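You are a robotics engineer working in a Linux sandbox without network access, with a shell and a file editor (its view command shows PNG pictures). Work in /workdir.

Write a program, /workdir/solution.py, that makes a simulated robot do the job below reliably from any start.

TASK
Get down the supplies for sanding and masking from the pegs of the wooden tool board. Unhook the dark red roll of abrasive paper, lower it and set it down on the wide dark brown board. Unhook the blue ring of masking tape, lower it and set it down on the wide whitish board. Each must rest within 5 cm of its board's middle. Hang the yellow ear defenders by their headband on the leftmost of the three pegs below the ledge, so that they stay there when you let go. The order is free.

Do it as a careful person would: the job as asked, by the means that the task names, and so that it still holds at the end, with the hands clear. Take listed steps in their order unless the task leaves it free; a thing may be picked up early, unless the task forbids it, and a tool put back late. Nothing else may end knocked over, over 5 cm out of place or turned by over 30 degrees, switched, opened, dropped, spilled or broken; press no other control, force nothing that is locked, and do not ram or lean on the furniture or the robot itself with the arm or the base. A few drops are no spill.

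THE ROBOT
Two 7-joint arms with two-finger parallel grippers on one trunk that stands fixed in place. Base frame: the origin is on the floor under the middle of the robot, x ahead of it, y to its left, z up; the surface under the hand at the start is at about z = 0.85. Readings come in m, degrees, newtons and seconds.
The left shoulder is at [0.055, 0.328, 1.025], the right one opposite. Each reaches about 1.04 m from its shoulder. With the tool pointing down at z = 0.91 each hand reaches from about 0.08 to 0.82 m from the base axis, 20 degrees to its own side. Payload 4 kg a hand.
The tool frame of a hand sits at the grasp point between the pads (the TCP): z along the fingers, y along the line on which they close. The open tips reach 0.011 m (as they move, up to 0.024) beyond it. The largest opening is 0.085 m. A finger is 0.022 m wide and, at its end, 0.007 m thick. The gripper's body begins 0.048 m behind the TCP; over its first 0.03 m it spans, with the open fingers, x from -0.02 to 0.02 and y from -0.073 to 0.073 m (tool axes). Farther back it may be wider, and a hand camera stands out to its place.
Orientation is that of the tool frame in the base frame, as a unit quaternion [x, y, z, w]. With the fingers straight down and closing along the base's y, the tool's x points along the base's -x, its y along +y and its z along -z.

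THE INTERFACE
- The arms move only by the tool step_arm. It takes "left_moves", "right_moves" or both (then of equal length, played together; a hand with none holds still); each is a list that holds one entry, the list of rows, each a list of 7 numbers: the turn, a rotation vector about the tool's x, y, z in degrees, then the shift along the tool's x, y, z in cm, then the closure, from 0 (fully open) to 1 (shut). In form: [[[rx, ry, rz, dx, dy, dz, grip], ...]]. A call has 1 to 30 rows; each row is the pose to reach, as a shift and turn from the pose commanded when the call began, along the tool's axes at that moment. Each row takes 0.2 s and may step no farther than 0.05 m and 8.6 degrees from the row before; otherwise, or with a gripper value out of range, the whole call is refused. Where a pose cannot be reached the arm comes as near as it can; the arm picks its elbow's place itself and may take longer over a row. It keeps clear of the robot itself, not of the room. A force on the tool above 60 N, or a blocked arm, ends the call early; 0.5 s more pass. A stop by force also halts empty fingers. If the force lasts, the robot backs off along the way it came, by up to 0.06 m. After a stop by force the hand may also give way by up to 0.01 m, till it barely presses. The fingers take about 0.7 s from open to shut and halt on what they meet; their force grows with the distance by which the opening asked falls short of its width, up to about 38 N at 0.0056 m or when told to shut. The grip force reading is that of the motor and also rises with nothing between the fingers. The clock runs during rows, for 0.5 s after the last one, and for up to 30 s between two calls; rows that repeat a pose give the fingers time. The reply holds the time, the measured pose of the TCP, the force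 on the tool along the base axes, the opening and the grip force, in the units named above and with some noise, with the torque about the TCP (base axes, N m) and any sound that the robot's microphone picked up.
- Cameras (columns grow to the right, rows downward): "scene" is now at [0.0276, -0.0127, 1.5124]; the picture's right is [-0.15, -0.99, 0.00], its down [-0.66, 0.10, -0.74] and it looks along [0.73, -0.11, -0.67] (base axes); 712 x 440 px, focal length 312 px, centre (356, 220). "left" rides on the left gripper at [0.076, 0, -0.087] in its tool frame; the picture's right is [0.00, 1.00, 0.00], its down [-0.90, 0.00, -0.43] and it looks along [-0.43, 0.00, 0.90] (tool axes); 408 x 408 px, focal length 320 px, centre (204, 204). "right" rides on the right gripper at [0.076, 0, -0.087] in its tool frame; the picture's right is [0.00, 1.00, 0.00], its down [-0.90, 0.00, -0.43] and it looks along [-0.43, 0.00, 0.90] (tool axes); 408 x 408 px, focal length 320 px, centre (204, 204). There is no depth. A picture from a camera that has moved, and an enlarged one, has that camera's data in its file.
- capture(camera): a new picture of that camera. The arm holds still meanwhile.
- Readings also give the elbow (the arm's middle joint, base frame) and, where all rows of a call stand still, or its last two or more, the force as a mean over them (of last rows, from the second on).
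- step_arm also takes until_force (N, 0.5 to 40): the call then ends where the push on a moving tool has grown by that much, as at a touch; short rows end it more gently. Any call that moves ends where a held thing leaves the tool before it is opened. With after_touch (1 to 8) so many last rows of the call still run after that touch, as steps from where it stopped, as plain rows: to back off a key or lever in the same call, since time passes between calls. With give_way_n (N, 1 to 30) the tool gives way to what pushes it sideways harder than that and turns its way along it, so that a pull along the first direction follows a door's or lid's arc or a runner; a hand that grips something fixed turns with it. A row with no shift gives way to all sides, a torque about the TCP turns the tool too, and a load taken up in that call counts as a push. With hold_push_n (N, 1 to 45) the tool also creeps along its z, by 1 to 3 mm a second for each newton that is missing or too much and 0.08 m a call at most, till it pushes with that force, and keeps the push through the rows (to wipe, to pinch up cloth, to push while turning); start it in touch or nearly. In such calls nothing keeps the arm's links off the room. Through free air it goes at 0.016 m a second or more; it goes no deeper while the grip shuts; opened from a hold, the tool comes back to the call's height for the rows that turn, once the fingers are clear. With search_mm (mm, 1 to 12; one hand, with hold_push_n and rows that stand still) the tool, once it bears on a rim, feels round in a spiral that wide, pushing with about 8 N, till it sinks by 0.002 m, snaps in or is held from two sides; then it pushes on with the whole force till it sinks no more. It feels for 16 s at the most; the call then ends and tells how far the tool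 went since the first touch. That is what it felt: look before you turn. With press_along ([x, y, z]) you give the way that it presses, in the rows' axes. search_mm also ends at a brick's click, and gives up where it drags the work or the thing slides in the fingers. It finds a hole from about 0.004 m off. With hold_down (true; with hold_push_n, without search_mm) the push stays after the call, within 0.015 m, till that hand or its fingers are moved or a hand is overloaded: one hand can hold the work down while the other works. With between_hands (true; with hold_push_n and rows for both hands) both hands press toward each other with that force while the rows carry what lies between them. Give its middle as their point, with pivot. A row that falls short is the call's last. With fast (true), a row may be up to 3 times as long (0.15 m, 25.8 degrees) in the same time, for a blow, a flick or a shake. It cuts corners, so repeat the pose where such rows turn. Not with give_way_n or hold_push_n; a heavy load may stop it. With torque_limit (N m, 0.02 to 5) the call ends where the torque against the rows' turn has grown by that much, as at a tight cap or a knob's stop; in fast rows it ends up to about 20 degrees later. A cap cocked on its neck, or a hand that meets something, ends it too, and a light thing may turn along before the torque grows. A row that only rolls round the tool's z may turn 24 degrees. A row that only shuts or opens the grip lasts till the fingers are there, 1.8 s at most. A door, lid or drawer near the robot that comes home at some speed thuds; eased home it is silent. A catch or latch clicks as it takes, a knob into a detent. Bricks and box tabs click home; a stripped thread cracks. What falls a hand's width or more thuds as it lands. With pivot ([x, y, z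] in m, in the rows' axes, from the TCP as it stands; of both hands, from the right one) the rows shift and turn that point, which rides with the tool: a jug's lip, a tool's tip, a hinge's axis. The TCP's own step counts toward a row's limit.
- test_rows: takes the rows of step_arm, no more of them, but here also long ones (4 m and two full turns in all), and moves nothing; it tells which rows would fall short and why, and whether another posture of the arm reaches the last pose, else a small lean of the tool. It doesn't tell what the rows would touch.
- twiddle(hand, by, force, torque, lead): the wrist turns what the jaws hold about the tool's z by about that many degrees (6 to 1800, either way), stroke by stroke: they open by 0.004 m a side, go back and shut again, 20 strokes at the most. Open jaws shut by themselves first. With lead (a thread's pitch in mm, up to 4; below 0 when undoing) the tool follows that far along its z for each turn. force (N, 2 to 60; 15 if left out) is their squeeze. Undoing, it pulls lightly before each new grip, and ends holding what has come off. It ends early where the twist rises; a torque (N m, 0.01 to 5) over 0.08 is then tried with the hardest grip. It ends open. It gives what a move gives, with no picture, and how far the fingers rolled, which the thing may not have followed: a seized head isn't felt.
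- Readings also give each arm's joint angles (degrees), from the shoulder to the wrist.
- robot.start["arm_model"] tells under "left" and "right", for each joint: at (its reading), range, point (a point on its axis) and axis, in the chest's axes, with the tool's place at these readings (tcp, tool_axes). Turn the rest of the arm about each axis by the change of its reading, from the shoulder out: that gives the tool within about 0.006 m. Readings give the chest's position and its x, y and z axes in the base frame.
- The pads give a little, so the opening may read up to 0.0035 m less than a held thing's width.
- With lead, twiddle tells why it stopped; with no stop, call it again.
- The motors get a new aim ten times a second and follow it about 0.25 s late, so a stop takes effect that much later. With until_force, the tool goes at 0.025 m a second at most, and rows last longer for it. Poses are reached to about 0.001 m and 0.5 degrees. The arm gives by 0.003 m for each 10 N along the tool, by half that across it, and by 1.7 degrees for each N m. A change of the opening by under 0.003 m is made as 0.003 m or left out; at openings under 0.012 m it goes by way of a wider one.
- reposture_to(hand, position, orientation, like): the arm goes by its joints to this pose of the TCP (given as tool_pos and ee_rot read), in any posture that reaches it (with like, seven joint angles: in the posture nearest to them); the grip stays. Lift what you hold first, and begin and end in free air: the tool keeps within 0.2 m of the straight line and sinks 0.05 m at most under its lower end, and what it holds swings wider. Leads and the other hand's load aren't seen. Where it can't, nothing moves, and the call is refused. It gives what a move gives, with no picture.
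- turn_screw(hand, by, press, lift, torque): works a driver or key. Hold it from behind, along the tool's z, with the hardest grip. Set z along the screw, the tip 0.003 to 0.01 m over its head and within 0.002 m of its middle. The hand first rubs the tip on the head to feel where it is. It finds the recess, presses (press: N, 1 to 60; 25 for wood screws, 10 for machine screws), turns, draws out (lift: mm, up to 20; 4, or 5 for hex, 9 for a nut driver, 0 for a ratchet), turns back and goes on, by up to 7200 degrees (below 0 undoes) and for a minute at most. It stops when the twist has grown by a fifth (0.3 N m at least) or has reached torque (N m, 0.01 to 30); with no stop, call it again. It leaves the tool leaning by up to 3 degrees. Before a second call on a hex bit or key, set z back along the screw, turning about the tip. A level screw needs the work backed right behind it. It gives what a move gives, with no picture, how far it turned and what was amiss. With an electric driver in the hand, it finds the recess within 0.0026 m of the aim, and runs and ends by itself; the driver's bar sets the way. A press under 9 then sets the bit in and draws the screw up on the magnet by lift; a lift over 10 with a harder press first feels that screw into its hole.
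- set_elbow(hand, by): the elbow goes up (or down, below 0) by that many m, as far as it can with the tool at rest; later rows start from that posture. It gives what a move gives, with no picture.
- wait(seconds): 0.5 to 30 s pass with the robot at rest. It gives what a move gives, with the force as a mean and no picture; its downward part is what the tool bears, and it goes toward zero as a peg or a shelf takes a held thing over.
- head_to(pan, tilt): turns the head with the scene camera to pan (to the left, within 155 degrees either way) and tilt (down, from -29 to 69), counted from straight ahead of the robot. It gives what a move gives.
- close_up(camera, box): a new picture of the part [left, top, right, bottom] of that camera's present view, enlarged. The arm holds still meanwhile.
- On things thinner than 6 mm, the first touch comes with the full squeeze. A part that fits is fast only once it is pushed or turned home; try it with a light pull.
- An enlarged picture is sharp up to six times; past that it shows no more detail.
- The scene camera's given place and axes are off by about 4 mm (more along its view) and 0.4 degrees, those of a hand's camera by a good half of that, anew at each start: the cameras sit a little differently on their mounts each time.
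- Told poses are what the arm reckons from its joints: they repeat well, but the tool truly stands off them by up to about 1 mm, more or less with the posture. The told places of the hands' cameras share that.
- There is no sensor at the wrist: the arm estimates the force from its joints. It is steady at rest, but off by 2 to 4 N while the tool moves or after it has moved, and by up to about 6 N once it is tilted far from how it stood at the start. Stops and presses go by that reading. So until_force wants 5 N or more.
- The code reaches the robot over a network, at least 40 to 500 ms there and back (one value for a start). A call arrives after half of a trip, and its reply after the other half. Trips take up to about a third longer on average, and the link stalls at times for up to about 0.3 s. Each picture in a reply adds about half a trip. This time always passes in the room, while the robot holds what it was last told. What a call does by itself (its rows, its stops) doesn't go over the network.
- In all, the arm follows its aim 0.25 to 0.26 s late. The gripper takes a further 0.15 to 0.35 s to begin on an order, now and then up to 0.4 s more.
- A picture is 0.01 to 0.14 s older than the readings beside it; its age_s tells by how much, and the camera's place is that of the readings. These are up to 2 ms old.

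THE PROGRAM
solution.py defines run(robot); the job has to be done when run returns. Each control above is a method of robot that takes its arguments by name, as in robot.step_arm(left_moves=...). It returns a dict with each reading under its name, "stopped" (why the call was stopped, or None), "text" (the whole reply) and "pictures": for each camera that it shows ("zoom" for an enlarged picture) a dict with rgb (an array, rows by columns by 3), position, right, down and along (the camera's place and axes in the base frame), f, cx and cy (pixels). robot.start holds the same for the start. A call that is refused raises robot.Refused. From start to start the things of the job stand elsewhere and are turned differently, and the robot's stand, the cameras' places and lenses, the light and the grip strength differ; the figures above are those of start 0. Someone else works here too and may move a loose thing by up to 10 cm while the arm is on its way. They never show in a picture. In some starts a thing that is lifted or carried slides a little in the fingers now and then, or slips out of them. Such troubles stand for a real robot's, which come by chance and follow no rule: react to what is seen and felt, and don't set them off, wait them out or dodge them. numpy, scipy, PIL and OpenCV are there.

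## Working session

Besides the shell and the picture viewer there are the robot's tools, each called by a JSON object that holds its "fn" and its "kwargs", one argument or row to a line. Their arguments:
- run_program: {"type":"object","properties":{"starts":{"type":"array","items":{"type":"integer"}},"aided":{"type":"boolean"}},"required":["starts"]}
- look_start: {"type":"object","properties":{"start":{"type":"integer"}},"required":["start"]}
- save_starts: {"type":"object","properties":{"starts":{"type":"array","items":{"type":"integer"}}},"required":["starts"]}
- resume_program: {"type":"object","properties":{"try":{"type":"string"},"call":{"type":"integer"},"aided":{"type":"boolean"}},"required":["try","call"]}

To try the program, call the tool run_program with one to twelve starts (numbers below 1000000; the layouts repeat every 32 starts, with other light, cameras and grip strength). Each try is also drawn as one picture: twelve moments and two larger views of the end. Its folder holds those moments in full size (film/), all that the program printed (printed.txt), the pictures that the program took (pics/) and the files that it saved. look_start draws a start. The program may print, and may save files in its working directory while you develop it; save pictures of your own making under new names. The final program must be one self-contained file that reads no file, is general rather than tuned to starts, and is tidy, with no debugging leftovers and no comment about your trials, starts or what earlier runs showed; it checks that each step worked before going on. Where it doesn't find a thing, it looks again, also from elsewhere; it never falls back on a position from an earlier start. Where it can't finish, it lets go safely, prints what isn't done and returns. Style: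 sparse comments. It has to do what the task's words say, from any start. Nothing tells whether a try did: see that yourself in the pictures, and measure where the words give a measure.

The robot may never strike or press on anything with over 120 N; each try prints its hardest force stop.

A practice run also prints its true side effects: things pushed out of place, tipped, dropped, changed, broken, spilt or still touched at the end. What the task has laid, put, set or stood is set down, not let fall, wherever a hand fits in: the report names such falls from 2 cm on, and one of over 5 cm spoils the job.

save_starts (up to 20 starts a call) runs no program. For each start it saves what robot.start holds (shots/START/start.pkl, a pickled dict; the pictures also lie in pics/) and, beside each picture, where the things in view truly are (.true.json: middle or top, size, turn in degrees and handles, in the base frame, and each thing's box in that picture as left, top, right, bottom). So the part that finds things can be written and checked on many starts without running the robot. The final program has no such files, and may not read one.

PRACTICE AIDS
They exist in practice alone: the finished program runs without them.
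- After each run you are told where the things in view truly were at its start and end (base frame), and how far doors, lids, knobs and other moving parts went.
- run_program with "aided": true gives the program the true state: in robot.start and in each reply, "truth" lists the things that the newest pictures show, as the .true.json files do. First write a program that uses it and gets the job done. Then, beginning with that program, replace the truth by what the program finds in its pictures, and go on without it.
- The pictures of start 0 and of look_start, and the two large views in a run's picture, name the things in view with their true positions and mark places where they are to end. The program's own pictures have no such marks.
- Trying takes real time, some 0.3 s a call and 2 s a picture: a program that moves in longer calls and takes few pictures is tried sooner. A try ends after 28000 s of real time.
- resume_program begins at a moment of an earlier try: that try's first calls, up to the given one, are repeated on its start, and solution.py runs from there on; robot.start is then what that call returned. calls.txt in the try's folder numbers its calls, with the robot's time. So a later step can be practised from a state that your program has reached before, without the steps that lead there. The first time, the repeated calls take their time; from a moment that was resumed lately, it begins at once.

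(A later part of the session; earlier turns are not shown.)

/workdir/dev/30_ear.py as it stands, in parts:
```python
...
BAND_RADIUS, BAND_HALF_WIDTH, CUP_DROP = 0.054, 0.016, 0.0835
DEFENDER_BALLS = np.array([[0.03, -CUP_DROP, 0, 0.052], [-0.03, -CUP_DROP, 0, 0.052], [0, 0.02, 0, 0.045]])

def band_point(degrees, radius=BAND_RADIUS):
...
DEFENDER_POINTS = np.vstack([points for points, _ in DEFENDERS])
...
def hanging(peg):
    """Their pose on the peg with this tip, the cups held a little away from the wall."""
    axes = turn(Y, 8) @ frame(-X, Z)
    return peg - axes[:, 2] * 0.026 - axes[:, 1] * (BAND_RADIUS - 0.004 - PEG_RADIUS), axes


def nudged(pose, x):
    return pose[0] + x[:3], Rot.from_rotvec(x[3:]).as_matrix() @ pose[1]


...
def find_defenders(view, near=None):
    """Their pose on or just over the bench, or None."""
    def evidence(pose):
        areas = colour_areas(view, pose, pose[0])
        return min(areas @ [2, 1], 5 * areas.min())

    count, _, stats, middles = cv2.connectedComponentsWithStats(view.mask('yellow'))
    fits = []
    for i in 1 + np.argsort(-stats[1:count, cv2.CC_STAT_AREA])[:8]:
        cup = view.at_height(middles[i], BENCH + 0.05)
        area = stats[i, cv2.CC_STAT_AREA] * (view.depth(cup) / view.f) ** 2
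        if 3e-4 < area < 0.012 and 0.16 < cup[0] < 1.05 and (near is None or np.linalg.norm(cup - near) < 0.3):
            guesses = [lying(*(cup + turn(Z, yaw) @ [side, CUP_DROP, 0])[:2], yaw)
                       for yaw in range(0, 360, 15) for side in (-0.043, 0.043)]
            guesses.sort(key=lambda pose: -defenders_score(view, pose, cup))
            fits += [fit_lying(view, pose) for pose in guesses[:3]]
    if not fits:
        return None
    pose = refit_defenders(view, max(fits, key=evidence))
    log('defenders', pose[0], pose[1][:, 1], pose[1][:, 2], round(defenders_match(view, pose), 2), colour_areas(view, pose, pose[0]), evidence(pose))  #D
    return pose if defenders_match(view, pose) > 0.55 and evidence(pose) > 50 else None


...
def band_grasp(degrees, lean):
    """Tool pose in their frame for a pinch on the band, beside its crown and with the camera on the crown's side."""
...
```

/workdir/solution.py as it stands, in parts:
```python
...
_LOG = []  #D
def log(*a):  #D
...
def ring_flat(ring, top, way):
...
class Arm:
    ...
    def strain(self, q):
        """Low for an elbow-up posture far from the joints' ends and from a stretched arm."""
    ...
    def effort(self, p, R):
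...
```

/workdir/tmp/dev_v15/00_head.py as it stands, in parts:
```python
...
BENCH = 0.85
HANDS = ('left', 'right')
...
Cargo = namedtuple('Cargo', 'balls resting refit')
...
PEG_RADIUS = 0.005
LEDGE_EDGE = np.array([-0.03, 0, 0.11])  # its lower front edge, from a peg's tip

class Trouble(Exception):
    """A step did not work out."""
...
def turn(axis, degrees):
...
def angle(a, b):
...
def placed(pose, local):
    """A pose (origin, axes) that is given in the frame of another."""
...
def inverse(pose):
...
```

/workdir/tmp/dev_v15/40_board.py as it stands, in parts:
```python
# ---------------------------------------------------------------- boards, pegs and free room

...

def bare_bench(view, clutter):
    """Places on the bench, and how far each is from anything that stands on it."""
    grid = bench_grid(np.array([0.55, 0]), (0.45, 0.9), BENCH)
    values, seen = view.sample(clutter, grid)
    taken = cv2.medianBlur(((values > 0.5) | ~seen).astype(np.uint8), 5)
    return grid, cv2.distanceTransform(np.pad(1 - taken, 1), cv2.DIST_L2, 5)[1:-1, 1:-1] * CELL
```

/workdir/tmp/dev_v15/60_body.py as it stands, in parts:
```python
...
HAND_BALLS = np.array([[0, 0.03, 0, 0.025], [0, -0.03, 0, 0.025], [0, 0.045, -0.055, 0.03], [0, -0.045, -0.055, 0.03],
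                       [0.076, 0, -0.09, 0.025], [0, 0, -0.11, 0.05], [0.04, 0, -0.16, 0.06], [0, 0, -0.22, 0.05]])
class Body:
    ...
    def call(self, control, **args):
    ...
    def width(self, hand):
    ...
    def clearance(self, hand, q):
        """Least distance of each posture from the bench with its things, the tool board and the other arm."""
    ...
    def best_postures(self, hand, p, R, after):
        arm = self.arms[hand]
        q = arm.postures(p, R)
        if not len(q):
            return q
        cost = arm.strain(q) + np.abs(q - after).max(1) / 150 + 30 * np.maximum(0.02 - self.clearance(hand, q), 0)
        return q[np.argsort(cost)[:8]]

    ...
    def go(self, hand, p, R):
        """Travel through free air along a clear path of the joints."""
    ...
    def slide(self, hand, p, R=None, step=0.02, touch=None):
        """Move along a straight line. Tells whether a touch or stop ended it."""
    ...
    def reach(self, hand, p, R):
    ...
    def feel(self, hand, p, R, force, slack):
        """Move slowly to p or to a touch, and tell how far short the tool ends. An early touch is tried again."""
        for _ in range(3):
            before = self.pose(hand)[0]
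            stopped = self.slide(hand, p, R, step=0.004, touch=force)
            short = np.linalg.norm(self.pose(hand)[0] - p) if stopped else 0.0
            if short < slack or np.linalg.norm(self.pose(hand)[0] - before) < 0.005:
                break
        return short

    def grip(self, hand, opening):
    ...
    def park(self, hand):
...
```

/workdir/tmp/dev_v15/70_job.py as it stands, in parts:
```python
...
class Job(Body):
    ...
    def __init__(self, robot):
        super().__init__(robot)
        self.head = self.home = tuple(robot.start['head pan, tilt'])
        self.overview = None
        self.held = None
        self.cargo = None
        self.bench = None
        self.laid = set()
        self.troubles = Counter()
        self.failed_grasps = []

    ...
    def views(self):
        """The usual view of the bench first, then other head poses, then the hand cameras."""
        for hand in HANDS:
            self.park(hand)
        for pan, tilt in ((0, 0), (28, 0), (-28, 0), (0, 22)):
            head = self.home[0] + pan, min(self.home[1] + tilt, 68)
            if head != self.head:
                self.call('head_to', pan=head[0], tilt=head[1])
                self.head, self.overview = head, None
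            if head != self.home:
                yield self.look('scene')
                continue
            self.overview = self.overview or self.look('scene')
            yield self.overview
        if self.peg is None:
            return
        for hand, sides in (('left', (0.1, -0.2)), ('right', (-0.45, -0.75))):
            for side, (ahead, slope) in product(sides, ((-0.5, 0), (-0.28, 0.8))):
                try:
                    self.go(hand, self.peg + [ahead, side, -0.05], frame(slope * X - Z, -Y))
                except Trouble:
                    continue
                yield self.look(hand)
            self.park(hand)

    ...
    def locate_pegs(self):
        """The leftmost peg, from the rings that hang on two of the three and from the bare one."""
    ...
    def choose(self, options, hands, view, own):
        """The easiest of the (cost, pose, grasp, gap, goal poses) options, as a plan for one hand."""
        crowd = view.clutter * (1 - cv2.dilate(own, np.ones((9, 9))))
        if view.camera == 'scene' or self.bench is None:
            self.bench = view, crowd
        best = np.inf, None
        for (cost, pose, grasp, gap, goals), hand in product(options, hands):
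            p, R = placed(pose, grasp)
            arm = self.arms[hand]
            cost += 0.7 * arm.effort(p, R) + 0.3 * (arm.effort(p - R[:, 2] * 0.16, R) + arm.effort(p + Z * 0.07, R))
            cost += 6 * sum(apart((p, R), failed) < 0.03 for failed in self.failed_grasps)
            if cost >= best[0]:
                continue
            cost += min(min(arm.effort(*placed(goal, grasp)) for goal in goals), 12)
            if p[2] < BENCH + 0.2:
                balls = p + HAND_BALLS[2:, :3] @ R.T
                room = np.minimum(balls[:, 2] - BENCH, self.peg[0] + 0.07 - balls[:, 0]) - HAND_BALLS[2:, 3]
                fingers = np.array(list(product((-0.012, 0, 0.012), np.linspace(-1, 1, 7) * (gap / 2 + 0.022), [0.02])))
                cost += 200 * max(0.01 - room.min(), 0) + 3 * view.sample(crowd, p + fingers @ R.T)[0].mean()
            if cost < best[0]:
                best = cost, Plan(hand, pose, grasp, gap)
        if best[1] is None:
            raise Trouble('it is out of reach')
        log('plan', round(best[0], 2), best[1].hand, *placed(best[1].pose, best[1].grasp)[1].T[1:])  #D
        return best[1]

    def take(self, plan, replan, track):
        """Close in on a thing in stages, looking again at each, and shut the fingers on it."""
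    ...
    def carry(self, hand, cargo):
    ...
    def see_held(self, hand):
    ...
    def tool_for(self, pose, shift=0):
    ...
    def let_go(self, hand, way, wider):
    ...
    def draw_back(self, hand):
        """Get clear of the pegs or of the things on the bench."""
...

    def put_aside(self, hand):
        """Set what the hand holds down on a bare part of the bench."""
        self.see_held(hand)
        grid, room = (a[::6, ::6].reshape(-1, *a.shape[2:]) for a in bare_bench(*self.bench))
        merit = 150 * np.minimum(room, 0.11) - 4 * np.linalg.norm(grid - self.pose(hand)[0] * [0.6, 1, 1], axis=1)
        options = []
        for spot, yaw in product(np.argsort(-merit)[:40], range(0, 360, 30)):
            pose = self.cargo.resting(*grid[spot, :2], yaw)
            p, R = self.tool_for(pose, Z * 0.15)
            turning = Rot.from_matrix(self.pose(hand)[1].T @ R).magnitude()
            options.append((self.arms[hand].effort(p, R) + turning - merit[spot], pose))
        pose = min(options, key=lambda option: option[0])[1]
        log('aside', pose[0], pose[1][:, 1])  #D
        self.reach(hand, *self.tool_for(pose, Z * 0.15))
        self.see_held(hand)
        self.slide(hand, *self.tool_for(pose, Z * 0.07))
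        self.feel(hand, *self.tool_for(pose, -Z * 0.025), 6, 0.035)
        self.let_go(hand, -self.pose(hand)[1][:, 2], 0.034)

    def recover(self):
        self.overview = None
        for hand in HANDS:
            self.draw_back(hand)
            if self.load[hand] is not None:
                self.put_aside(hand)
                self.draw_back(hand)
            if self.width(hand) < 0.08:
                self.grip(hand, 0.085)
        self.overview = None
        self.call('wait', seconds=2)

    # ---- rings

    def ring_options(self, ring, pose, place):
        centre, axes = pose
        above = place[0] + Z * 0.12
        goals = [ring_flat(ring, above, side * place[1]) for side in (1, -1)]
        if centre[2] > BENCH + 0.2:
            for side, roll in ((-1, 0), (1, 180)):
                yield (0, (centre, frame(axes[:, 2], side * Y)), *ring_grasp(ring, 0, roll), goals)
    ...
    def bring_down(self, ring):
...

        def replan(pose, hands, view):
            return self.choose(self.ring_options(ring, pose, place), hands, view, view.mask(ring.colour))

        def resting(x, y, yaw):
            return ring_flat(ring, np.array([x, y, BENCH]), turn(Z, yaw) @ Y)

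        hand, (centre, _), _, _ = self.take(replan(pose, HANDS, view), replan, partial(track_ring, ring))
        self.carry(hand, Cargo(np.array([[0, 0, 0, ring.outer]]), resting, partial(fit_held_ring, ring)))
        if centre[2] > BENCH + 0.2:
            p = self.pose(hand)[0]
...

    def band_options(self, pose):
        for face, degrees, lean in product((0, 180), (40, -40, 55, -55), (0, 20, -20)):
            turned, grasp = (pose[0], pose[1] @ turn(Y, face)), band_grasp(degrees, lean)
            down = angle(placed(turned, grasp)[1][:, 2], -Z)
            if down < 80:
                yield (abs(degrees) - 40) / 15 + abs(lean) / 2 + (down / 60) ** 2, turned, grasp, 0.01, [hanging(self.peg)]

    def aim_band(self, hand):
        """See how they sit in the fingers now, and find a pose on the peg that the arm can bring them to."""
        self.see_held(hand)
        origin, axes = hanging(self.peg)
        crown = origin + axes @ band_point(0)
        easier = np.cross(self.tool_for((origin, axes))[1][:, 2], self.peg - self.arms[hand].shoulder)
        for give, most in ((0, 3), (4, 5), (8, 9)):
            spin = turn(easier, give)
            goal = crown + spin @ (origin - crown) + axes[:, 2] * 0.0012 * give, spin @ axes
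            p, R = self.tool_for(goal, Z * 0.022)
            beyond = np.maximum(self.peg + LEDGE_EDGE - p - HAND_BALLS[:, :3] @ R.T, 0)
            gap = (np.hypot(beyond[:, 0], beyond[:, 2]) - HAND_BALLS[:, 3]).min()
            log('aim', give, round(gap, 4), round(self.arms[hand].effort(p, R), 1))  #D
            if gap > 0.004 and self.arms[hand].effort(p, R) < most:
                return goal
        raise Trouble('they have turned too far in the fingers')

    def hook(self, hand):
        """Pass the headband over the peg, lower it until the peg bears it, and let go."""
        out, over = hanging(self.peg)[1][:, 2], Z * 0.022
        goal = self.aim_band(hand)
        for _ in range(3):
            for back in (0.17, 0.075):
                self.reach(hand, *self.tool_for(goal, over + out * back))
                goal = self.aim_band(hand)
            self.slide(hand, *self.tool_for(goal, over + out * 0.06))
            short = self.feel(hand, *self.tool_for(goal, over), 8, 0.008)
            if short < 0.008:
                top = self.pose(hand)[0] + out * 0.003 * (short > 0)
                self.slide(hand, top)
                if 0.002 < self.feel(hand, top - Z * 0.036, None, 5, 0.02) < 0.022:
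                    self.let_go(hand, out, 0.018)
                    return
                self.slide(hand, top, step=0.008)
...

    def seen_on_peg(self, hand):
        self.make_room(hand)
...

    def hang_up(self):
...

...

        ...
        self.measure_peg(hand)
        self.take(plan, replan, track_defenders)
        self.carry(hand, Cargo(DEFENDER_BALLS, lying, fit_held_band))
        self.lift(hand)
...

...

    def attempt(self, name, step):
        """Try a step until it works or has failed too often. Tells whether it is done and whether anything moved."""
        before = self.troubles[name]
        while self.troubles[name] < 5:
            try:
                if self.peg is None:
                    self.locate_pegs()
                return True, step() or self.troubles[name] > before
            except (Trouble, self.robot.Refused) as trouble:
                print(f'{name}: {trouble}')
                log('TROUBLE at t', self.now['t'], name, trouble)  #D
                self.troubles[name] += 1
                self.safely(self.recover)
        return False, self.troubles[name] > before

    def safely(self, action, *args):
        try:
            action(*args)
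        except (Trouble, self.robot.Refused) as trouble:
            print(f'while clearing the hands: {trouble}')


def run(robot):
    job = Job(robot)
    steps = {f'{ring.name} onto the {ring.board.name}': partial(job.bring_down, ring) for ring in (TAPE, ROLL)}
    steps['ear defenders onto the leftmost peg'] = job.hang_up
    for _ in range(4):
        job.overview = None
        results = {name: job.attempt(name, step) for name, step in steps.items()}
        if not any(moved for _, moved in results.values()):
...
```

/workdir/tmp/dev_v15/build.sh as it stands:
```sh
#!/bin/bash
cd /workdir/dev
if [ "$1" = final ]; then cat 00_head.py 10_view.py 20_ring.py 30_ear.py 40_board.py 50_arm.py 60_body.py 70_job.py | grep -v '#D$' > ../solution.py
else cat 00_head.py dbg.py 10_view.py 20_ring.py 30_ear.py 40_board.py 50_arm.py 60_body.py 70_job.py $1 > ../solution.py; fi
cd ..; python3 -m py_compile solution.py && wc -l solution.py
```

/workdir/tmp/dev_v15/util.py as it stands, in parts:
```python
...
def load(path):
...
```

```bash
cd /workdir; python3 - <<'EOF'
def sub(f,a,b,n=1):
    s=open(f).read(); assert s.count(a)>=1,(f,a); assert n!=1 or s.count(a)==1,(f,a,s.count(a)); open(f,'w').write(s.replace(a,b))
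def between(f,a,b,new):
    s=open(f).read(); i=s.index(a); j=s.index(b,i); open(f,'w').write(s[:i]+new+s[j:])
sub('dev/30_ear.py','evidence(pose) > 50','evidence(pose) > 40')
sub('dev/00_head.py',"LEDGE_EDGE =","PEG_LENGTH = 0.077\nLEDGE_EDGE =")
sub('dev/30_ear.py','''def nudged(pose, x):''','''def hanging_askew(peg, pitch, yaw):
    """A pose on the peg, turned about the crown and drawn off the wall, and how far the crown is behind the tip."""
    origin, axes = hanging(peg)
    crown, spin = origin + axes @ band_point(0), turn(Z, yaw) @ turn(Y, -pitch)
    origin, turned = crown + spin @ (origin - crown), spin @ axes
    drawn = max(origin[0] + (DEFENDER_POINTS @ turned[0]).max() + 0.006 - peg[0] - PEG_LENGTH, 0)
    return (origin + axes[:, 2] * drawn, turned), HOOK_DEPTH - drawn


def nudged(pose, x):''')
sub('dev/30_ear.py','peg - axes[:, 2] * 0.026 -','peg - axes[:, 2] * HOOK_DEPTH -')
sub('dev/30_ear.py','DEFENDER_BALLS = np','HOOK_DEPTH = 0.026\nDEFENDER_BALLS = np')
s=open('dev/40_board.py').read(); s=s[:s.index('def bare_bench')].replace('boards, pegs and free room','boards and pegs'); open('dev/40_board.py','w').write(s)
f='dev/60_body.py'
sub(f,'''        cost = arm.strain(q) + np.abs(q - after).max(1) / 150 + 30 * np.maximum(0.02 - self.clearance(hand, q), 0)
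        return q[np.argsort(cost)[:8]]''','''        gaps = self.clearance(hand, q)
        cost = arm.strain(q) + np.abs(q - after).max(1) / 150 + 30 * np.maximum(0.02 - gaps, 0)
        return q[[i for i in np.argsort(cost) if gaps[i] > -0.1][:8]]''')
sub(f,'''        for _ in range(3):
            before = self.pose(hand)[0]''','''        for again in range(3):
            before = self.pose(hand)[0]''')
sub(f,"if short < slack or np.linalg.norm(self.pose(hand)[0] - before) < 0.005:","if short < slack or again and np.linalg.norm(self.pose(hand)[0] - before) < 0.005:")
f='dev/70_job.py'
sub(f,"        self.bench = None\n","        self.upset = False\n")
sub(f,'''        if view.camera == 'scene' or self.bench is None:
            self.bench = view, crowd
''','')
between(f,'    def put_aside','    # ---- rings','''    def put_aside(self, hand):
        """Set what the hand holds down on a place that is known to be free for it."""
        def cost(pose):
            p, R = self.tool_for(pose, Z * 0.13)
            return self.arms[hand].effort(p, R) + Rot.from_matrix(self.pose(hand)[1].T @ R).magnitude()

        self.see_held(hand)
        pose = min(self.cargo.resting, key=cost)
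        log('aside', pose[0], pose[1][:, 1])  #D
        self.reach(hand, *self.tool_for(pose, Z * 0.13))
        self.see_held(hand)
        self.slide(hand, *self.tool_for(pose, Z * 0.07))
        self.feel(hand, *self.tool_for(pose, -Z * 0.025), 6, 0.035)
        self.let_go(hand, -self.pose(hand)[1][:, 2], 0.034)

    def recover(self):
        """After a trouble, get both hands clear, empty and open."""
        if not self.upset:
            return
        self.overview = None
        for hand in HANDS:
            self.draw_back(hand)
            if self.load[hand] is not None:
                self.put_aside(hand)
                self.draw_back(hand)
            if self.width(hand) < 0.08:
                self.grip(hand, 0.085)
        self.upset = False
        self.call('wait', seconds=2)

''')
sub(f,'''        def resting(x, y, yaw):
            return ring_flat(ring, np.array([x, y, BENCH]), turn(Z, yaw) @ Y)

''','')
sub(f,'''        self.carry(hand, Cargo(np.array([[0, 0, 0, ring.outer]]), resting,''','''        resting = [ring_flat(ring, place[0], turn(Z, a) @ place[1]) for a in range(0, 360, 45)]
        self.carry(hand, Cargo(np.array([[0, 0, 0, ring.outer]]), resting,''')
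between(f,'    def band_options','    def seen_on_peg','''    def band_options(self, pose):
        for face, degrees, lean in product((0, 180), (40, -40, 55, -55), (0, 20, -20)):
            turned, grasp = (pose[0], pose[1] @ turn(Y, face)), band_grasp(degrees, lean)
            down = angle(placed(turned, grasp)[1][:, 2], -Z)
            sagged = placed(hanging(self.peg), placed(band_grasp(degrees, lean - 6), inverse(grasp)))
            if down < 80:
                yield (abs(degrees) - 40) / 15 + abs(lean) / 2 + (down / 60) ** 2, turned, grasp, 0.01, [sagged]

    def aim_band(self, hand):
        """See how they sit in the fingers now, and find a pose on the peg that keeps the hand under the ledge."""
        self.see_held(hand)
        options = []
        for pitch, yaw in product(range(0, 15, 2), range(-24, 25, 6)):
            goal, depth = hanging_askew(self.peg, pitch, yaw)
            p, R = self.tool_for(goal, Z * 0.022)
            beyond = np.maximum(self.peg + LEDGE_EDGE - p - HAND_BALLS[:, :3] @ R.T, 0)
            gap = (np.hypot(beyond[:, 0], beyond[:, 2]) - HAND_BALLS[:, 3]).min()
            if gap > 0.004 and depth > 0.014 and (effort := self.arms[hand].effort(p, R)) < 9:
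                cost = effort + (pitch / 6) ** 2 + (yaw / 12) ** 2 - 300 * depth - 150 * min(gap, 0.015)
                options.append((cost, goal, depth))
                _LOG.append((cost, pitch, yaw, round(depth, 4), round(gap, 4), round(effort, 1)))  #D
        log('aim', min(_LOG[1:], default=None)); del _LOG[1:]  #D
        if not options:
            raise Trouble('they have turned too far in the fingers')
        return min(options, key=lambda option: option[0])[1:]

    def hook(self, hand):
        """Pass the headband over the peg, lower it until the peg bears it, and let go."""
        out, over = hanging(self.peg)[1][:, 2], Z * 0.022
        goal, depth = self.aim_band(hand)
        for _ in range(3):
            for back in (0.17, 0.075):
                self.reach(hand, *self.tool_for(goal, over + out * back))
                goal, depth = self.aim_band(hand)
            self.slide(hand, *self.tool_for(goal, over + out * 0.06))
            if self.feel(hand, *self.tool_for(goal, over - out * 0.003), 8, depth - 0.01) < depth - 0.01:
                top = self.pose(hand)[0] + out * 0.003
                self.slide(hand, top)
                if 0.002 < self.feel(hand, top - Z * 0.036, None, 5, 0.022) < 0.024:
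                    self.let_go(hand, out, 0.018)
                    return
                self.slide(hand, top, step=0.008)
            self.slide(hand, self.pose(hand)[0] + out * 0.07, step=0.008)
        raise Trouble('the headband does not find the peg')

''')
sub(f,'''        self.take(plan, replan, track_defenders)
        self.carry(hand, Cargo(DEFENDER_BALLS, lying, fit_held_band))''','''        origin, axes = self.take(plan, replan, track_defenders).pose
        middle = origin - axes[:, 1] * CUP_DROP / 2
        resting = [(middle + turn(Z, a) @ (origin - middle), turn(Z, a) @ axes) for a in (0, 15, -15)]
        self.carry(hand, Cargo(DEFENDER_BALLS, resting, fit_held_band))''')
between(f,'    def attempt','def run','''    def attempt(self, name, step):
        """Try a step until it works or has failed too often. Tells whether it is done and whether anything moved."""
        before = self.troubles[name]
        while self.troubles[name] < 7:
            try:
                self.recover()
                if self.peg is None:
                    self.locate_pegs()
                return True, step() or self.troubles[name] > before
            except (Trouble, self.robot.Refused) as trouble:
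                print(f'{name}: {trouble}')
                log('TROUBLE at t', self.now['t'], name, trouble)  #D
                self.troubles[name] += 1
                self.upset = True
        return False, self.troubles[name] > before

    def finish(self):
        for _ in range(3):
            try:
                self.recover()
                for hand in HANDS:
                    self.park(hand)
                return
            except (Trouble, self.robot.Refused) as trouble:
                print(f'clearing the hands: {trouble}')
                self.upset = True


''')
sub(f,'''    for hand in HANDS:
        job.safely(job.park, hand)
''','    job.finish()\n')
EOF
dev/build.sh; grep -n "self.bench\|bare_bench\|safely" solution.py
```

```text
1342 solution.py
```

{"fn": "run_program", "kwargs": {
  "starts": [10,18,0,1,2,3,5,7,8,9]
}}

```text
start 10: the program ran to its end; ended at 191 s after 101 calls; force stops 0; side effects: none; picture: runs/016_start10/film.png
truly, at the start (base frame, m): abrasive roll middle [0.97, -0.1, 1.207], turned -78.0 degrees; walnut board middle [0.478, -0.264, 0.861], turned -178.0 degrees; masking tape middle [0.972, 0.15, 1.194], turned -103.0 degrees; ash board middle [0.598, -0.035, 0.86], turned 88.0 degrees; ear defenders middle [0.373, 0.115, 0.891], turned 104.0 degrees; left peg top [1.01, 0.15, 1.229], turned -90.0 degrees; ash offcut middle [0.315, 0.44, 0.862], turned -60.0 degrees; walnut offcut middle [0.38, 0.47, 0.862], turned -90.0 degrees; left dowel middle [0.62, 0.35, 0.898], slid to 0.0 (shut 0.0, open 0.014); walnut block middle [0.48, 0.53, 0.867], turned -96.0 degrees; right dowel middle [0.62, 0.21, 0.898], slid to 0.0 (shut 0.0, open 0.014); dowelled rail middle [0.62, 0.28,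 0.87], turned -90.0 degrees; oak rail middle [0.57, -0.55, 0.865], turned -97.0 degrees; ash block middle [0.5, 0.67, 0.867], turned -82.0 degrees; left bench drawer middle [0.479, 0.365, 0.695], slid to 0.0 (shut 0.0, open 0.36); glue brush middle [0.67, -0.53, 0.857], turned -90.0 degrees
truly, at the end (base frame, m): abrasive roll middle [0.481, -0.26, 0.89], turned -9.0 degrees; walnut board middle [0.478, -0.264, 0.861], turned -178.0 degrees; masking tape middle [0.6, -0.032, 0.882], turned -79.0 degrees; ash board middle [0.598, -0.035, 0.86], turned 89.0 degrees; ear defenders middle [0.987, 0.151, 1.143], turned -93.0 degrees; left peg top [1.01, 0.15, 1.229], turned -90.0 degrees; ash offcut middle [0.315, 0.44, 0.862], turned -60.0 degrees; walnut offcut middle [0.38, 0.47, 0.862], turned -90.0 degrees; walnut block middle [0.48, 0.53, 0.867], turned -96.0 degrees; oak rail middle [0.57, -0.55, 0.865], turned -97.0 degrees; ash block middle [0.5, 0.67, 0.867], turned -82.0 degrees
truly, parts that move: left dowel slides from 0 (shut) to 14 (open) mm: 0 at the start, 0 to 0 on the way, 0 at the end; right dowel slides from 0 (shut) to 14 (open) mm: 0 at the start, 0 to 0 on the way, 0 at the end; left bench drawer slides from 0 (shut) to 360 (open) mm: 0 at the start, 0 to 0 on the way, 0 at the end; middle bench drawer slides from 0 (shut) to 360 (open) mm: 0 at the start, 0 to 0 on the way, 0 at the end
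All done.

start 18: the program ran to its end; ended at 254 s after 110 calls; force stops 0; side effects: none; picture: runs/016_start18/film.png
truly, at the start (base frame, m): abrasive roll middle [0.92, -0.25, 1.207], turned -78.0 degrees; walnut board middle [0.395, -0.416, 0.861], turned 174.0 degrees; masking tape middle [0.922, 0.0, 1.194], turned -103.0 degrees; ash board middle [0.418, -0.232, 0.86], turned 179.0 degrees; ear defenders middle [0.362, -0.005, 0.891], turned 143.0 degrees; left peg top [0.96, 0.0, 1.229], turned -90.0 degrees; walnut offcut middle [0.33, 0.32, 0.862], turned -90.0 degrees; walnut block middle [0.43, 0.38, 0.867], turned -96.0 degrees; drill guard middle [0.602, 0.502, 1.189], turned to 0.0 degrees (shut 0.0, open 100.0); ash offcut middle [0.265, 0.29, 0.862], turned -60.0 degrees; ash block middle [0.45, 0.52, 0.867], turned -82.0 degrees; left dowel middle [0.57, 0.2, 0.898], slid to 0.0 (shut 0.0, open 0.014); dowelled rail middle [0.57, 0.13, 0.87], turned -90.0 degrees; right dowel middle [0.57, 0.06, 0.898], slid to 0.0 (shut 0.0, open 0.014); felt polishing block middle [0.7, -0.32, 0.871], turned -57.0 degrees; middle bench drawer middle [0.429, -0.375, 0.695], slid to 0.0 (shut 0.0, open 0.36)
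truly, at the end (base frame, m): abrasive roll middle [0.39, -0.417, 0.89], turned 163.0 degrees; walnut board middle [0.395, -0.416, 0.861], turned 174.0 degrees; masking tape middle [0.42, -0.228, 0.882], turned 5.0 degrees; ash board middle [0.418, -0.232, 0.86], turned 179.0 degrees; ear defenders middle [0.927, 0.001, 1.144], turned -99.0 degrees; left peg top [0.96, 0.0, 1.229], turned -90.0 degrees; drill guard middle [0.602, 0.502, 1.189], turned to 0.0 degrees (shut 0.0, open 100.0); walnut offcut middle [0.33, 0.32, 0.862], turned -90.0 degrees; ash offcut middle [0.265, 0.29, 0.862], turned -60.0 degrees; walnut block middle [0.43, 0.38, 0.867], turned -96.0 degrees; ash block middle [0.45, 0.52, 0.867], turned -82.0 degrees
truly, parts that move: drill guard turns from 0 (shut) to 100 (open) degrees: 0 at the start, 0 to 0 on the way, 0 at the end; left dowel slides from 0 (shut) to 14 (open) mm: 0 at the start, 0 to 0 on the way, 0 at the end; right dowel slides from 0 (shut) to 14 (open) mm: 0 at the start, 0 to 0 on the way, 0 at the end; middle bench drawer slides from 0 (shut) to 360 (open) mm: 0 at the start, 0 to 0 on the way, 0 at the end; left bench drawer slides from 0 (shut) to 360 (open) mm: 0 at the start, 0 to 0 on the way, 0 at the end
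All done.

start 0: the program ran to its end; ended at 220 s after 101 calls; force stops 0; side effects: none; picture: runs/016_start0/film.png
truly, at the start (base frame, m): abrasive roll middle [0.92, -0.25, 1.207], turned -78.0 degrees; walnut board middle [0.491, -0.449, 0.861], turned 93.0 degrees; masking tape middle [0.922, 0.0, 1.194], turned -103.0 degrees; ash board middle [0.521, -0.177, 0.86], turned -86.0 degrees; ear defenders middle [0.316, 0.128, 0.891], turned -11.0 degrees; left peg top [0.96, 0.0, 1.229], turned -90.0 degrees; walnut offcut middle [0.33, 0.32, 0.862], turned -90.0 degrees; walnut block middle [0.43, 0.38, 0.867], turned -96.0 degrees; drill guard middle [0.602, 0.502, 1.189], turned to 0.0 degrees (shut 0.0, open 100.0); ash offcut middle [0.265, 0.29, 0.862], turned -60.0 degrees; drill chuck middle [0.65, 0.5, 1.192], turned to 0.0 degrees (shut 0.0, open 360.0); ash block middle [0.45, 0.52, 0.867], turned -82.0 degrees; left dowel middle [0.57, 0.2, 0.898], slid to 0.0 (shut 0.0, open 0.014); drill quill middle [0.65, 0.5, 1.284], slid to -0.0 (shut 0.0, open 0.06); dowelled rail middle [0.57, 0.13, 0.87], turned -90.0 degrees; drill feed lever middle [0.674, 0.422, 1.376], turned to -0.0 degrees (shut 0.0, open 100.0)
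truly, at the end (base frame, m): abrasive roll middle [0.496, -0.451, 0.89], turned -98.0 degrees; walnut board middle [0.491, -0.449, 0.861], turned 93.0 degrees; masking tape middle [0.525, -0.179, 0.882], turned -77.0 degrees; ash board middle [0.521, -0.177, 0.86], turned -86.0 degrees; ear defenders middle [0.938, 0.002, 1.143], turned -100.0 degrees; left peg top [0.96, 0.0, 1.229], turned -90.0 degrees; drill guard middle [0.602, 0.502, 1.189], turned to 0.0 degrees (shut 0.0, open 100.0); walnut offcut middle [0.33, 0.32, 0.862], turned -90.0 degrees; ash offcut middle [0.265, 0.29, 0.862], turned -60.0 degrees; walnut block middle [0.43, 0.38, 0.867], turned -96.0 degrees; ash block middle [0.45, 0.52, 0.867], turned -82.0 degrees; drill chuck middle [0.65, 0.5, 1.192], turned to 0.0 degrees (shut 0.0, open 360.0); drill quill middle [0.65, 0.5, 1.284], slid to -0.0 (shut 0.0, open 0.06)
truly, parts that move: drill guard turns from 0 (shut) to 100 (open) degrees: 0 at the start, 0 to 0 on the way, 0 at the end; drill chuck turns from 0 (shut) to 360 (open) degrees: 0 at the start, 0 to 0 on the way, 0 at the end; left dowel slides from 0 (shut) to 14 (open) mm: 0 at the start, 0 to 0 on the way, 0 at the end; drill quill slides from 0 (shut) to 60 (open) mm: -0 at the start, -0 to -0 on the way, -0 at the end; drill feed lever turns from 0 (shut) to 100 (open) degrees: -0 at the start, -0 to -0 on the way, -0 at the end; middle bench drawer slides from 0 (shut) to 360 (open) mm: 0 at the start, 0 to 0 on the way, 0 at the end; left bench drawer slides from 0 (shut) to 360 (open) mm: 0 at the start, 0 to 0 on the way, 0 at the end; drill belt lid turns from 0 (shut) to 105 (open) degrees: -0 at the start, -0 to -0 on the way, -0 at the end
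All done.

start 1: the program ran to its end; ended at 191 s after 99 calls; force stops 0; side effects: none; picture: runs/016_start1/film.png
truly, at the start (base frame, m): abrasive roll middle [0.92, -0.05, 1.207], turned -78.0 degrees; walnut board middle [0.409, -0.167, 0.861], turned -48.0 degrees; masking tape middle [0.922, 0.2, 1.194], turned -103.0 degrees; ash board middle [0.404, 0.073, 0.86], turned -173.0 degrees; ear defenders middle [0.322, 0.284, 0.891], turned 148.0 degrees; left peg top [0.96, 0.2, 1.229], turned -90.0 degrees; left dowel middle [0.57, 0.4, 0.898], slid to 0.0 (shut 0.0, open 0.014); right dowel middle [0.57, 0.26, 0.898], slid to 0.0 (shut 0.0, open 0.014); dowelled rail middle [0.57, 0.33, 0.87], turned -90.0 degrees; ash offcut middle [0.265, 0.49, 0.862], turned -60.0 degrees; walnut offcut middle [0.33, 0.52, 0.862], turned -90.0 degrees; oak rail middle [0.52, -0.5, 0.865], turned -97.0 degrees; walnut block middle [0.43, 0.58, 0.867], turned -96.0 degrees; glue brush middle [0.62, -0.48, 0.857], turned -90.0 degrees; wooden mallet middle [0.7, 0.31, 0.88], turned -87.0 degrees; glue pot middle [0.7, -0.44, 0.873], turned -90.0 degrees
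truly, at the end (base frame, m): abrasive roll middle [0.412, -0.166, 0.89], turned -59.0 degrees; walnut board middle [0.409, -0.167, 0.861], turned -48.0 degrees; masking tape middle [0.408, 0.072, 0.882], turned -164.0 degrees; ash board middle [0.404, 0.073, 0.86], turned -173.0 degrees; ear defenders middle [0.937, 0.201, 1.143], turned -93.0 degrees; left peg top [0.96, 0.2, 1.229], turned -90.0 degrees; ash offcut middle [0.265, 0.49, 0.862], turned -60.0 degrees; walnut offcut middle [0.33, 0.52, 0.862], turned -90.0 degrees; walnut block middle [0.43, 0.58, 0.867], turned -96.0 degrees; oak rail middle [0.52, -0.5, 0.865], turned -97.0 degrees; drill guard middle [0.602, 0.702, 1.189], turned to 0.0 degrees (shut 0.0, open 100.0); dowelled rail middle [0.57, 0.33, 0.87], turned -90.0 degrees
truly, parts that move: left dowel slides from 0 (shut) to 14 (open) mm: 0 at the start, 0 to 0 on the way, 0 at the end; right dowel slides from 0 (shut) to 14 (open) mm: 0 at the start, 0 to 0 on the way, 0 at the end; drill guard turns from 0 (shut) to 100 (open) degrees: 0 at the start, 0 to 0 on the way, 0 at the end; drill chuck turns from 0 (shut) to 360 (open) degrees: 0 at the start, 0 to 0 on the way, 0 at the end; drill feed lever turns from 0 (shut) to 100 (open) degrees: -0 at the start, -0 to -0 on the way, -0 at the end; drill quill slides from 0 (shut) to 60 (open) mm: -0 at the start, -0 to -0 on the way, -0 at the end; middle bench drawer slides from 0 (shut) to 360 (open) mm: 0 at the start, 0 to 0 on the way, 0 at the end; left bench drawer slides from 0 (shut) to 360 (open) mm: 0 at the start, 0 to 0 on the way, 0 at the end
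All done.

start 2: the program ran to its end; ended at 204 s after 100 calls; force stops 0; side effects: none; picture: runs/016_start2/film.png
truly, at the start (base frame, m): abrasive roll middle [0.92, 0.05, 1.207], turned -78.0 degrees; walnut board middle [0.391, -0.124, 0.861], turned 35.0 degrees; masking tape middle [0.922, 0.3, 1.194], turned -103.0 degrees; ash board middle [0.55, 0.13, 0.86], turned -96.0 degrees; ear defenders middle [0.324, 0.146, 0.891], turned 158.0 degrees; left peg top [0.96, 0.3, 1.229], turned -90.0 degrees; right dowel middle [0.57, 0.36, 0.898], slid to 0.0 (shut 0.0, open 0.014); oak rail middle [0.52, -0.4, 0.865], turned -97.0 degrees; dowelled rail middle [0.57, 0.43, 0.87], turned -90.0 degrees; left dowel middle [0.57, 0.5, 0.898], slid to 0.0 (shut 0.0, open 0.014); glue brush middle [0.62, -0.38, 0.857], turned -90.0 degrees; ash offcut middle [0.265, 0.59, 0.862], turned -60.0 degrees; walnut offcut middle [0.33, 0.62, 0.862], turned -90.0 degrees; wood shaving middle [0.49, -0.6, 0.852], turned -128.0 degrees; wooden mallet middle [0.7, 0.41, 0.88], turned -87.0 degrees; glue pot middle [0.7, -0.34, 0.873], turned -90.0 degrees
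truly, at the end (base frame, m): abrasive roll middle [0.393, -0.124, 0.89], turned -157.0 degrees; walnut board middle [0.391, -0.124, 0.861], turned 35.0 degrees; masking tape middle [0.55, 0.127, 0.882], turned -90.0 degrees; ash board middle [0.55, 0.13, 0.86], turned -96.0 degrees; ear defenders middle [0.937, 0.3, 1.144], turned -91.0 degrees; left peg top [0.96, 0.3, 1.229], turned -90.0 degrees; ash offcut middle [0.265, 0.59, 0.862], turned -60.0 degrees; walnut offcut middle [0.33, 0.62, 0.862], turned -90.0 degrees; oak rail middle [0.52, -0.4, 0.865], turned -97.0 degrees; left dowel middle [0.57, 0.5, 0.898], slid to 0.0 (shut 0.0, open 0.014); right dowel middle [0.57, 0.36, 0.898], slid to 0.0 (shut 0.0, open 0.014); walnut block middle [0.43, 0.68, 0.867], turned -96.0 degrees; dowelled rail middle [0.57, 0.43, 0.87], turned -90.0 degrees
truly, parts that move: right dowel slides from 0 (shut) to 14 (open) mm: 0 at the start, 0 to 0 on the way, 0 at the end; left dowel slides from 0 (shut) to 14 (open) mm: 0 at the start, 0 to 0 on the way, 0 at the end; middle bench drawer slides from 0 (shut) to 360 (open) mm: 0 at the start, 0 to 0 on the way, 0 at the end
All done.

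start 3: the program ran to its end; ended at 192 s after 100 calls; force stops 0; side effects: none; picture: runs/016_start3/film.png
truly, at the start (base frame, m): abrasive roll middle [0.92, -0.25, 1.207], turned -78.0 degrees; walnut board middle [0.394, -0.369, 0.861], turned 3.0 degrees; masking tape middle [0.922, 0.0, 1.194], turned -103.0 degrees; ash board middle [0.384, -0.16, 0.86], turned 16.0 degrees; ear defenders middle [0.384, 0.121, 0.891], turned -169.0 degrees; left peg top [0.96, 0.0, 1.229], turned -90.0 degrees; walnut offcut middle [0.33, 0.32, 0.862], turned -90.0 degrees; walnut block middle [0.43, 0.38, 0.867], turned -96.0 degrees; drill guard middle [0.602, 0.502, 1.189], turned to 0.0 degrees (shut 0.0, open 100.0); ash offcut middle [0.265, 0.29, 0.862], turned -60.0 degrees; ash block middle [0.45, 0.52, 0.867], turned -82.0 degrees; left dowel middle [0.57, 0.2, 0.898], slid to 0.0 (shut 0.0, open 0.014); dowelled rail middle [0.57, 0.13, 0.87], turned -90.0 degrees; right dowel middle [0.57, 0.06, 0.898], slid to 0.0 (shut 0.0, open 0.014); felt polishing block middle [0.7, -0.32, 0.871], turned -57.0 degrees; middle bench drawer middle [0.429, -0.375, 0.695], slid to 0.0 (shut 0.0, open 0.36)
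truly, at the end (base frame, m): abrasive roll middle [0.391, -0.37, 0.89], turned 171.0 degrees; walnut board middle [0.394, -0.369, 0.861], turned 3.0 degrees; masking tape middle [0.384, -0.162, 0.882], turned -159.0 degrees; ash board middle [0.384, -0.16, 0.86], turned 16.0 degrees; ear defenders middle [0.936, 0.0, 1.144], turned -85.0 degrees; left peg top [0.96, 0.0, 1.229], turned -90.0 degrees; drill guard middle [0.602, 0.502, 1.189], turned to 0.0 degrees (shut 0.0, open 100.0); walnut offcut middle [0.33, 0.32, 0.862], turned -90.0 degrees; ash offcut middle [0.265, 0.29, 0.862], turned -60.0 degrees; walnut block middle [0.43, 0.38, 0.867], turned -96.0 degrees; ash block middle [0.45, 0.52, 0.867], turned -82.0 degrees
truly, parts that move: drill guard turns from 0 (shut) to 100 (open) degrees: 0 at the start, 0 to 0 on the way, 0 at the end; left dowel slides from 0 (shut) to 14 (open) mm: 0 at the start, 0 to 0 on the way, 0 at the end; right dowel slides from 0 (shut) to 14 (open) mm: 0 at the start, 0 to 0 on the way, 0 at the end; middle bench drawer slides from 0 (shut) to 360 (open) mm: 0 at the start, 0 to 0 on the way, 0 at the end
All done.

start 5: the program ran to its end; ended at 208 s after 100 calls; force stops 0; side effects: none; picture: runs/016_start5/film.png
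truly, at the start (base frame, m): abrasive roll middle [0.92, -0.35, 1.207], turned -78.0 degrees; walnut board middle [0.502, -0.569, 0.861], turned 8.0 degrees; masking tape middle [0.922, -0.1, 1.194], turned -103.0 degrees; ash board middle [0.55, -0.27, 0.86], turned -96.0 degrees; ear defenders middle [0.324, -0.156, 0.891], turned -30.0 degrees; left peg top [0.96, -0.1, 1.229], turned -90.0 degrees; drill guard middle [0.602, 0.402, 1.189], turned to 0.0 degrees (shut 0.0, open 100.0); walnut block middle [0.43, 0.28, 0.867], turned -96.0 degrees; ash block middle [0.45, 0.42, 0.867], turned -82.0 degrees; drill chuck middle [0.65, 0.4, 1.192], turned to 0.0 degrees (shut 0.0, open 360.0); walnut offcut middle [0.33, 0.22, 0.862], turned -90.0 degrees; ash offcut middle [0.265, 0.19, 0.862], turned -60.0 degrees; drill quill middle [0.65, 0.4, 1.284], slid to -0.0 (shut 0.0, open 0.06); left dowel middle [0.57, 0.1, 0.898], slid to 0.0 (shut 0.0, open 0.014); drill feed lever middle [0.674, 0.322, 1.376], turned to -0.0 degrees (shut 0.0, open 100.0); sanding block middle [0.68, -0.25, 0.865], turned -73.0 degrees
truly, at the end (base frame, m): abrasive roll middle [0.498, -0.572, 0.89], turned 173.0 degrees; walnut board middle [0.502, -0.569, 0.861], turned 8.0 degrees; masking tape middle [0.553, -0.267, 0.882], turned -88.0 degrees; ash board middle [0.55, -0.27, 0.86], turned -96.0 degrees; ear defenders middle [0.935, -0.102, 1.144], turned -85.0 degrees; left peg top [0.96, -0.1, 1.229], turned -90.0 degrees; drill guard middle [0.602, 0.402, 1.189], turned to 0.0 degrees (shut 0.0, open 100.0); ash block middle [0.45, 0.42, 0.867], turned -82.0 degrees; drill chuck middle [0.65, 0.4, 1.192], turned to 0.0 degrees (shut 0.0, open 360.0); walnut block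 middle [0.43, 0.28, 0.867], turned -96.0 degrees; walnut offcut middle [0.33, 0.22, 0.862], turned -90.0 degrees; drill quill middle [0.65, 0.4, 1.284], slid to -0.0 (shut 0.0, open 0.06); ash offcut middle [0.265, 0.19, 0.862], turned -60.0 degrees
truly, parts that move: drill guard turns from 0 (shut) to 100 (open) degrees: 0 at the start, 0 to 0 on the way, 0 at the end; drill chuck turns from 0 (shut) to 360 (open) degrees: 0 at the start, 0 to 0 on the way, 0 at the end; drill quill slides from 0 (shut) to 60 (open) mm: -0 at the start, -0 to -0 on the way, -0 at the end; left dowel slides from 0 (shut) to 14 (open) mm: 0 at the start, 0 to 0 on the way, 0 at the end; drill feed lever turns from 0 (shut) to 100 (open) degrees: -0 at the start, -0 to -0 on the way, -0 at the end; right dowel slides from 0 (shut) to 14 (open) mm: 0 at the start, 0 to 0 on the way, 0 at the end; middle bench drawer slides from 0 (shut) to 360 (open) mm: 0 at the start, 0 to 0 on the way, 0 at the end; left bench drawer slides from 0 (shut) to 360 (open) mm: 0 at the start, 0 to 0 on the way, 0 at the end
All done.

start 7: the program ran to its end; ended at 210 s after 101 calls; force stops 0; side effects: none; picture: runs/016_start7/film.png
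truly, at the start (base frame, m): abrasive roll middle [0.92, -0.15, 1.207], turned -78.0 degrees; walnut board middle [0.425, -0.356, 0.861], turned 147.0 degrees; masking tape middle [0.922, 0.1, 1.194], turned -103.0 degrees; ash board middle [0.55, -0.07, 0.86], turned -96.0 degrees; ear defenders middle [0.336, 0.089, 0.891], turned -136.0 degrees; left peg top [0.96, 0.1, 1.229], turned -90.0 degrees; walnut offcut middle [0.33, 0.42, 0.862], turned -90.0 degrees; ash offcut middle [0.265, 0.39, 0.862], turned -60.0 degrees; walnut block middle [0.43, 0.48, 0.867], turned -96.0 degrees; left dowel middle [0.57, 0.3, 0.898], slid to 0.0 (shut 0.0, open 0.014); dowelled rail middle [0.57, 0.23, 0.87], turned -90.0 degrees; right dowel middle [0.57, 0.16, 0.898], slid to 0.0 (shut 0.0, open 0.014); ash block middle [0.45, 0.62, 0.867], turned -82.0 degrees; oak rail middle [0.52, -0.6, 0.865], turned -97.0 degrees; felt polishing block middle [0.7, -0.22, 0.871], turned -57.0 degrees; oil dish middle [0.72, -0.37, 0.873], turned -90.0 degrees
truly, at the end (base frame, m): abrasive roll middle [0.424, -0.354, 0.89], turned -42.0 degrees; walnut board middle [0.425, -0.356, 0.861], turned 147.0 degrees; masking tape middle [0.548, -0.073, 0.882], turned -91.0 degrees; ash board middle [0.55, -0.07, 0.86], turned -96.0 degrees; ear defenders middle [0.933, 0.1, 1.144], turned -87.0 degrees; left peg top [0.96, 0.1, 1.229], turned -90.0 degrees; ash offcut middle [0.265, 0.39, 0.862], turned -60.0 degrees; walnut offcut middle [0.33, 0.42, 0.862], turned -90.0 degrees; walnut block middle [0.43, 0.48, 0.867], turned -96.0 degrees; ash block middle [0.45, 0.62, 0.867], turned -82.0 degrees; oak rail middle [0.52, -0.6, 0.865], turned -97.0 degrees; left dowel middle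 [0.57, 0.3, 0.898], slid to 0.0 (shut 0.0, open 0.014)
truly, parts that move: left dowel slides from 0 (shut) to 14 (open) mm: 0 at the start, 0 to 0 on the way, 0 at the end; right dowel slides from 0 (shut) to 14 (open) mm: 0 at the start, 0 to 0 on the way, 0 at the end; middle bench drawer slides from 0 (shut) to 360 (open) mm: 0 at the start, 0 to 0 on the way, 0 at the end; left bench drawer slides from 0 (shut) to 360 (open) mm: 0 at the start, 0 to 0 on the way, 0 at the end
All done.

start 8: the program ran to its end; ended at 202 s after 101 calls; force stops 0; side effects: none; picture: runs/016_start8/film.png
truly, at the start (base frame, m): abrasive roll middle [0.92, -0.25, 1.207], turned -78.0 degrees; walnut board middle [0.461, -0.42, 0.861], turned 8.0 degrees; masking tape middle [0.922, 0.0, 1.194], turned -103.0 degrees; ash board middle [0.55, -0.17, 0.86], turned -96.0 degrees; ear defenders middle [0.403, 0.115, 0.891], turned -122.0 degrees; left peg top [0.96, 0.0, 1.229], turned -90.0 degrees; walnut offcut middle [0.33, 0.32, 0.862], turned -90.0 degrees; walnut block middle [0.43, 0.38, 0.867], turned -96.0 degrees; ash offcut middle [0.265, 0.29, 0.862], turned -60.0 degrees; ash block middle [0.45, 0.52, 0.867], turned -82.0 degrees; left dowel middle [0.57, 0.2, 0.898], slid to 0.0 (shut 0.0, open 0.014); dowelled rail middle [0.57, 0.13, 0.87], turned -90.0 degrees; right dowel middle [0.57, 0.06, 0.898], slid to 0.0 (shut 0.0, open 0.014); felt polishing block middle [0.7, -0.32, 0.871], turned -57.0 degrees; middle bench drawer middle [0.429, -0.375, 0.695], slid to 0.0 (shut 0.0, open 0.36); sanding block middle [0.68, -0.15, 0.865], turned -73.0 degrees
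truly, at the end (base frame, m): abrasive roll middle [0.465, -0.419, 0.89], turned 174.0 degrees; walnut board middle [0.461, -0.42, 0.861], turned 8.0 degrees; masking tape middle [0.547, -0.17, 0.882], turned -88.0 degrees; ash board middle [0.55, -0.17, 0.86], turned -96.0 degrees; ear defenders middle [0.935, -0.001, 1.144], turned -91.0 degrees; left peg top [0.96, 0.0, 1.229], turned -90.0 degrees; walnut offcut middle [0.33, 0.32, 0.862], turned -90.0 degrees; ash offcut middle [0.265, 0.29, 0.862], turned -60.0 degrees; walnut block middle [0.43, 0.38, 0.867], turned -96.0 degrees; ash block middle [0.45, 0.52, 0.867], turned -82.0 degrees
truly, parts that move: left dowel slides from 0 (shut) to 14 (open) mm: 0 at the start, 0 to 0 on the way, 0 at the end; right dowel slides from 0 (shut) to 14 (open) mm: 0 at the start, 0 to 0 on the way, 0 at the end; middle bench drawer slides from 0 (shut) to 360 (open) mm: 0 at the start, 0 to 0 on the way, 0 at the end; left bench drawer slides from 0 (shut) to 360 (open) mm: 0 at the start, 0 to 0 on the way, 0 at the end
All done.

start 9: the program ran to its end; ended at 188 s after 100 calls; force stops 0; side effects: none; picture: runs/016_start9/film.png
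truly, at the start (base frame, m): abrasive roll middle [0.92, 0.0, 1.207], turned -78.0 degrees; walnut board middle [0.459, -0.192, 0.861], turned 77.0 degrees; masking tape middle [0.922, 0.25, 1.194], turned -103.0 degrees; ash board middle [0.507, 0.106, 0.86], turned -80.0 degrees; ear defenders middle [0.307, 0.265, 0.891], turned -19.0 degrees; left peg top [0.96, 0.25, 1.229], turned -90.0 degrees; right dowel middle [0.57, 0.31, 0.898], slid to 0.0 (shut 0.0, open 0.014); oak rail middle [0.52, -0.45, 0.865], turned -97.0 degrees; left dowel middle [0.57, 0.45, 0.898], slid to 0.0 (shut 0.0, open 0.014); dowelled rail middle [0.57, 0.38, 0.87], turned -90.0 degrees; ash offcut middle [0.265, 0.54, 0.862], turned -60.0 degrees; walnut offcut middle [0.33, 0.57, 0.862], turned -90.0 degrees; glue brush middle [0.62, -0.43, 0.857], turned -90.0 degrees; walnut block middle [0.43, 0.63, 0.867], turned -96.0 degrees; wooden mallet middle [0.7, 0.36, 0.88], turned -87.0 degrees; glue pot middle [0.7, -0.39, 0.873], turned -90.0 degrees
truly, at the end (base frame, m): abrasive roll middle [0.461, -0.189, 0.89], turned -112.0 degrees; walnut board middle [0.459, -0.192, 0.861], turned 77.0 degrees; masking tape middle [0.508, 0.106, 0.882], turned -77.0 degrees; ash board middle [0.507, 0.106, 0.86], turned -80.0 degrees; ear defenders middle [0.937, 0.25, 1.144], turned -96.0 degrees; left peg top [0.96, 0.25, 1.229], turned -90.0 degrees; ash offcut middle [0.265, 0.54, 0.862], turned -60.0 degrees; walnut offcut middle [0.33, 0.57, 0.862], turned -90.0 degrees; walnut block middle [0.43, 0.63, 0.867], turned -96.0 degrees; oak rail middle [0.52, -0.45, 0.865], turned -97.0 degrees; dowelled rail middle [0.57, 0.38, 0.87], turned -90.0 degrees
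truly, parts that move: right dowel slides from 0 (shut) to 14 (open) mm: 0 at the start, 0 to 0 on the way, 0 at the end; left dowel slides from 0 (shut) to 14 (open) mm: 0 at the start, 0 to 0 on the way, 0 at the end; middle bench drawer slides from 0 (shut) to 360 (open) mm: 0 at the start, 0 to 0 on the way, 0 at the end; left bench drawer slides from 0 (shut) to 360 (open) mm: 0 at the start, 0 to 0 on the way, 0 at the end
All done.
```

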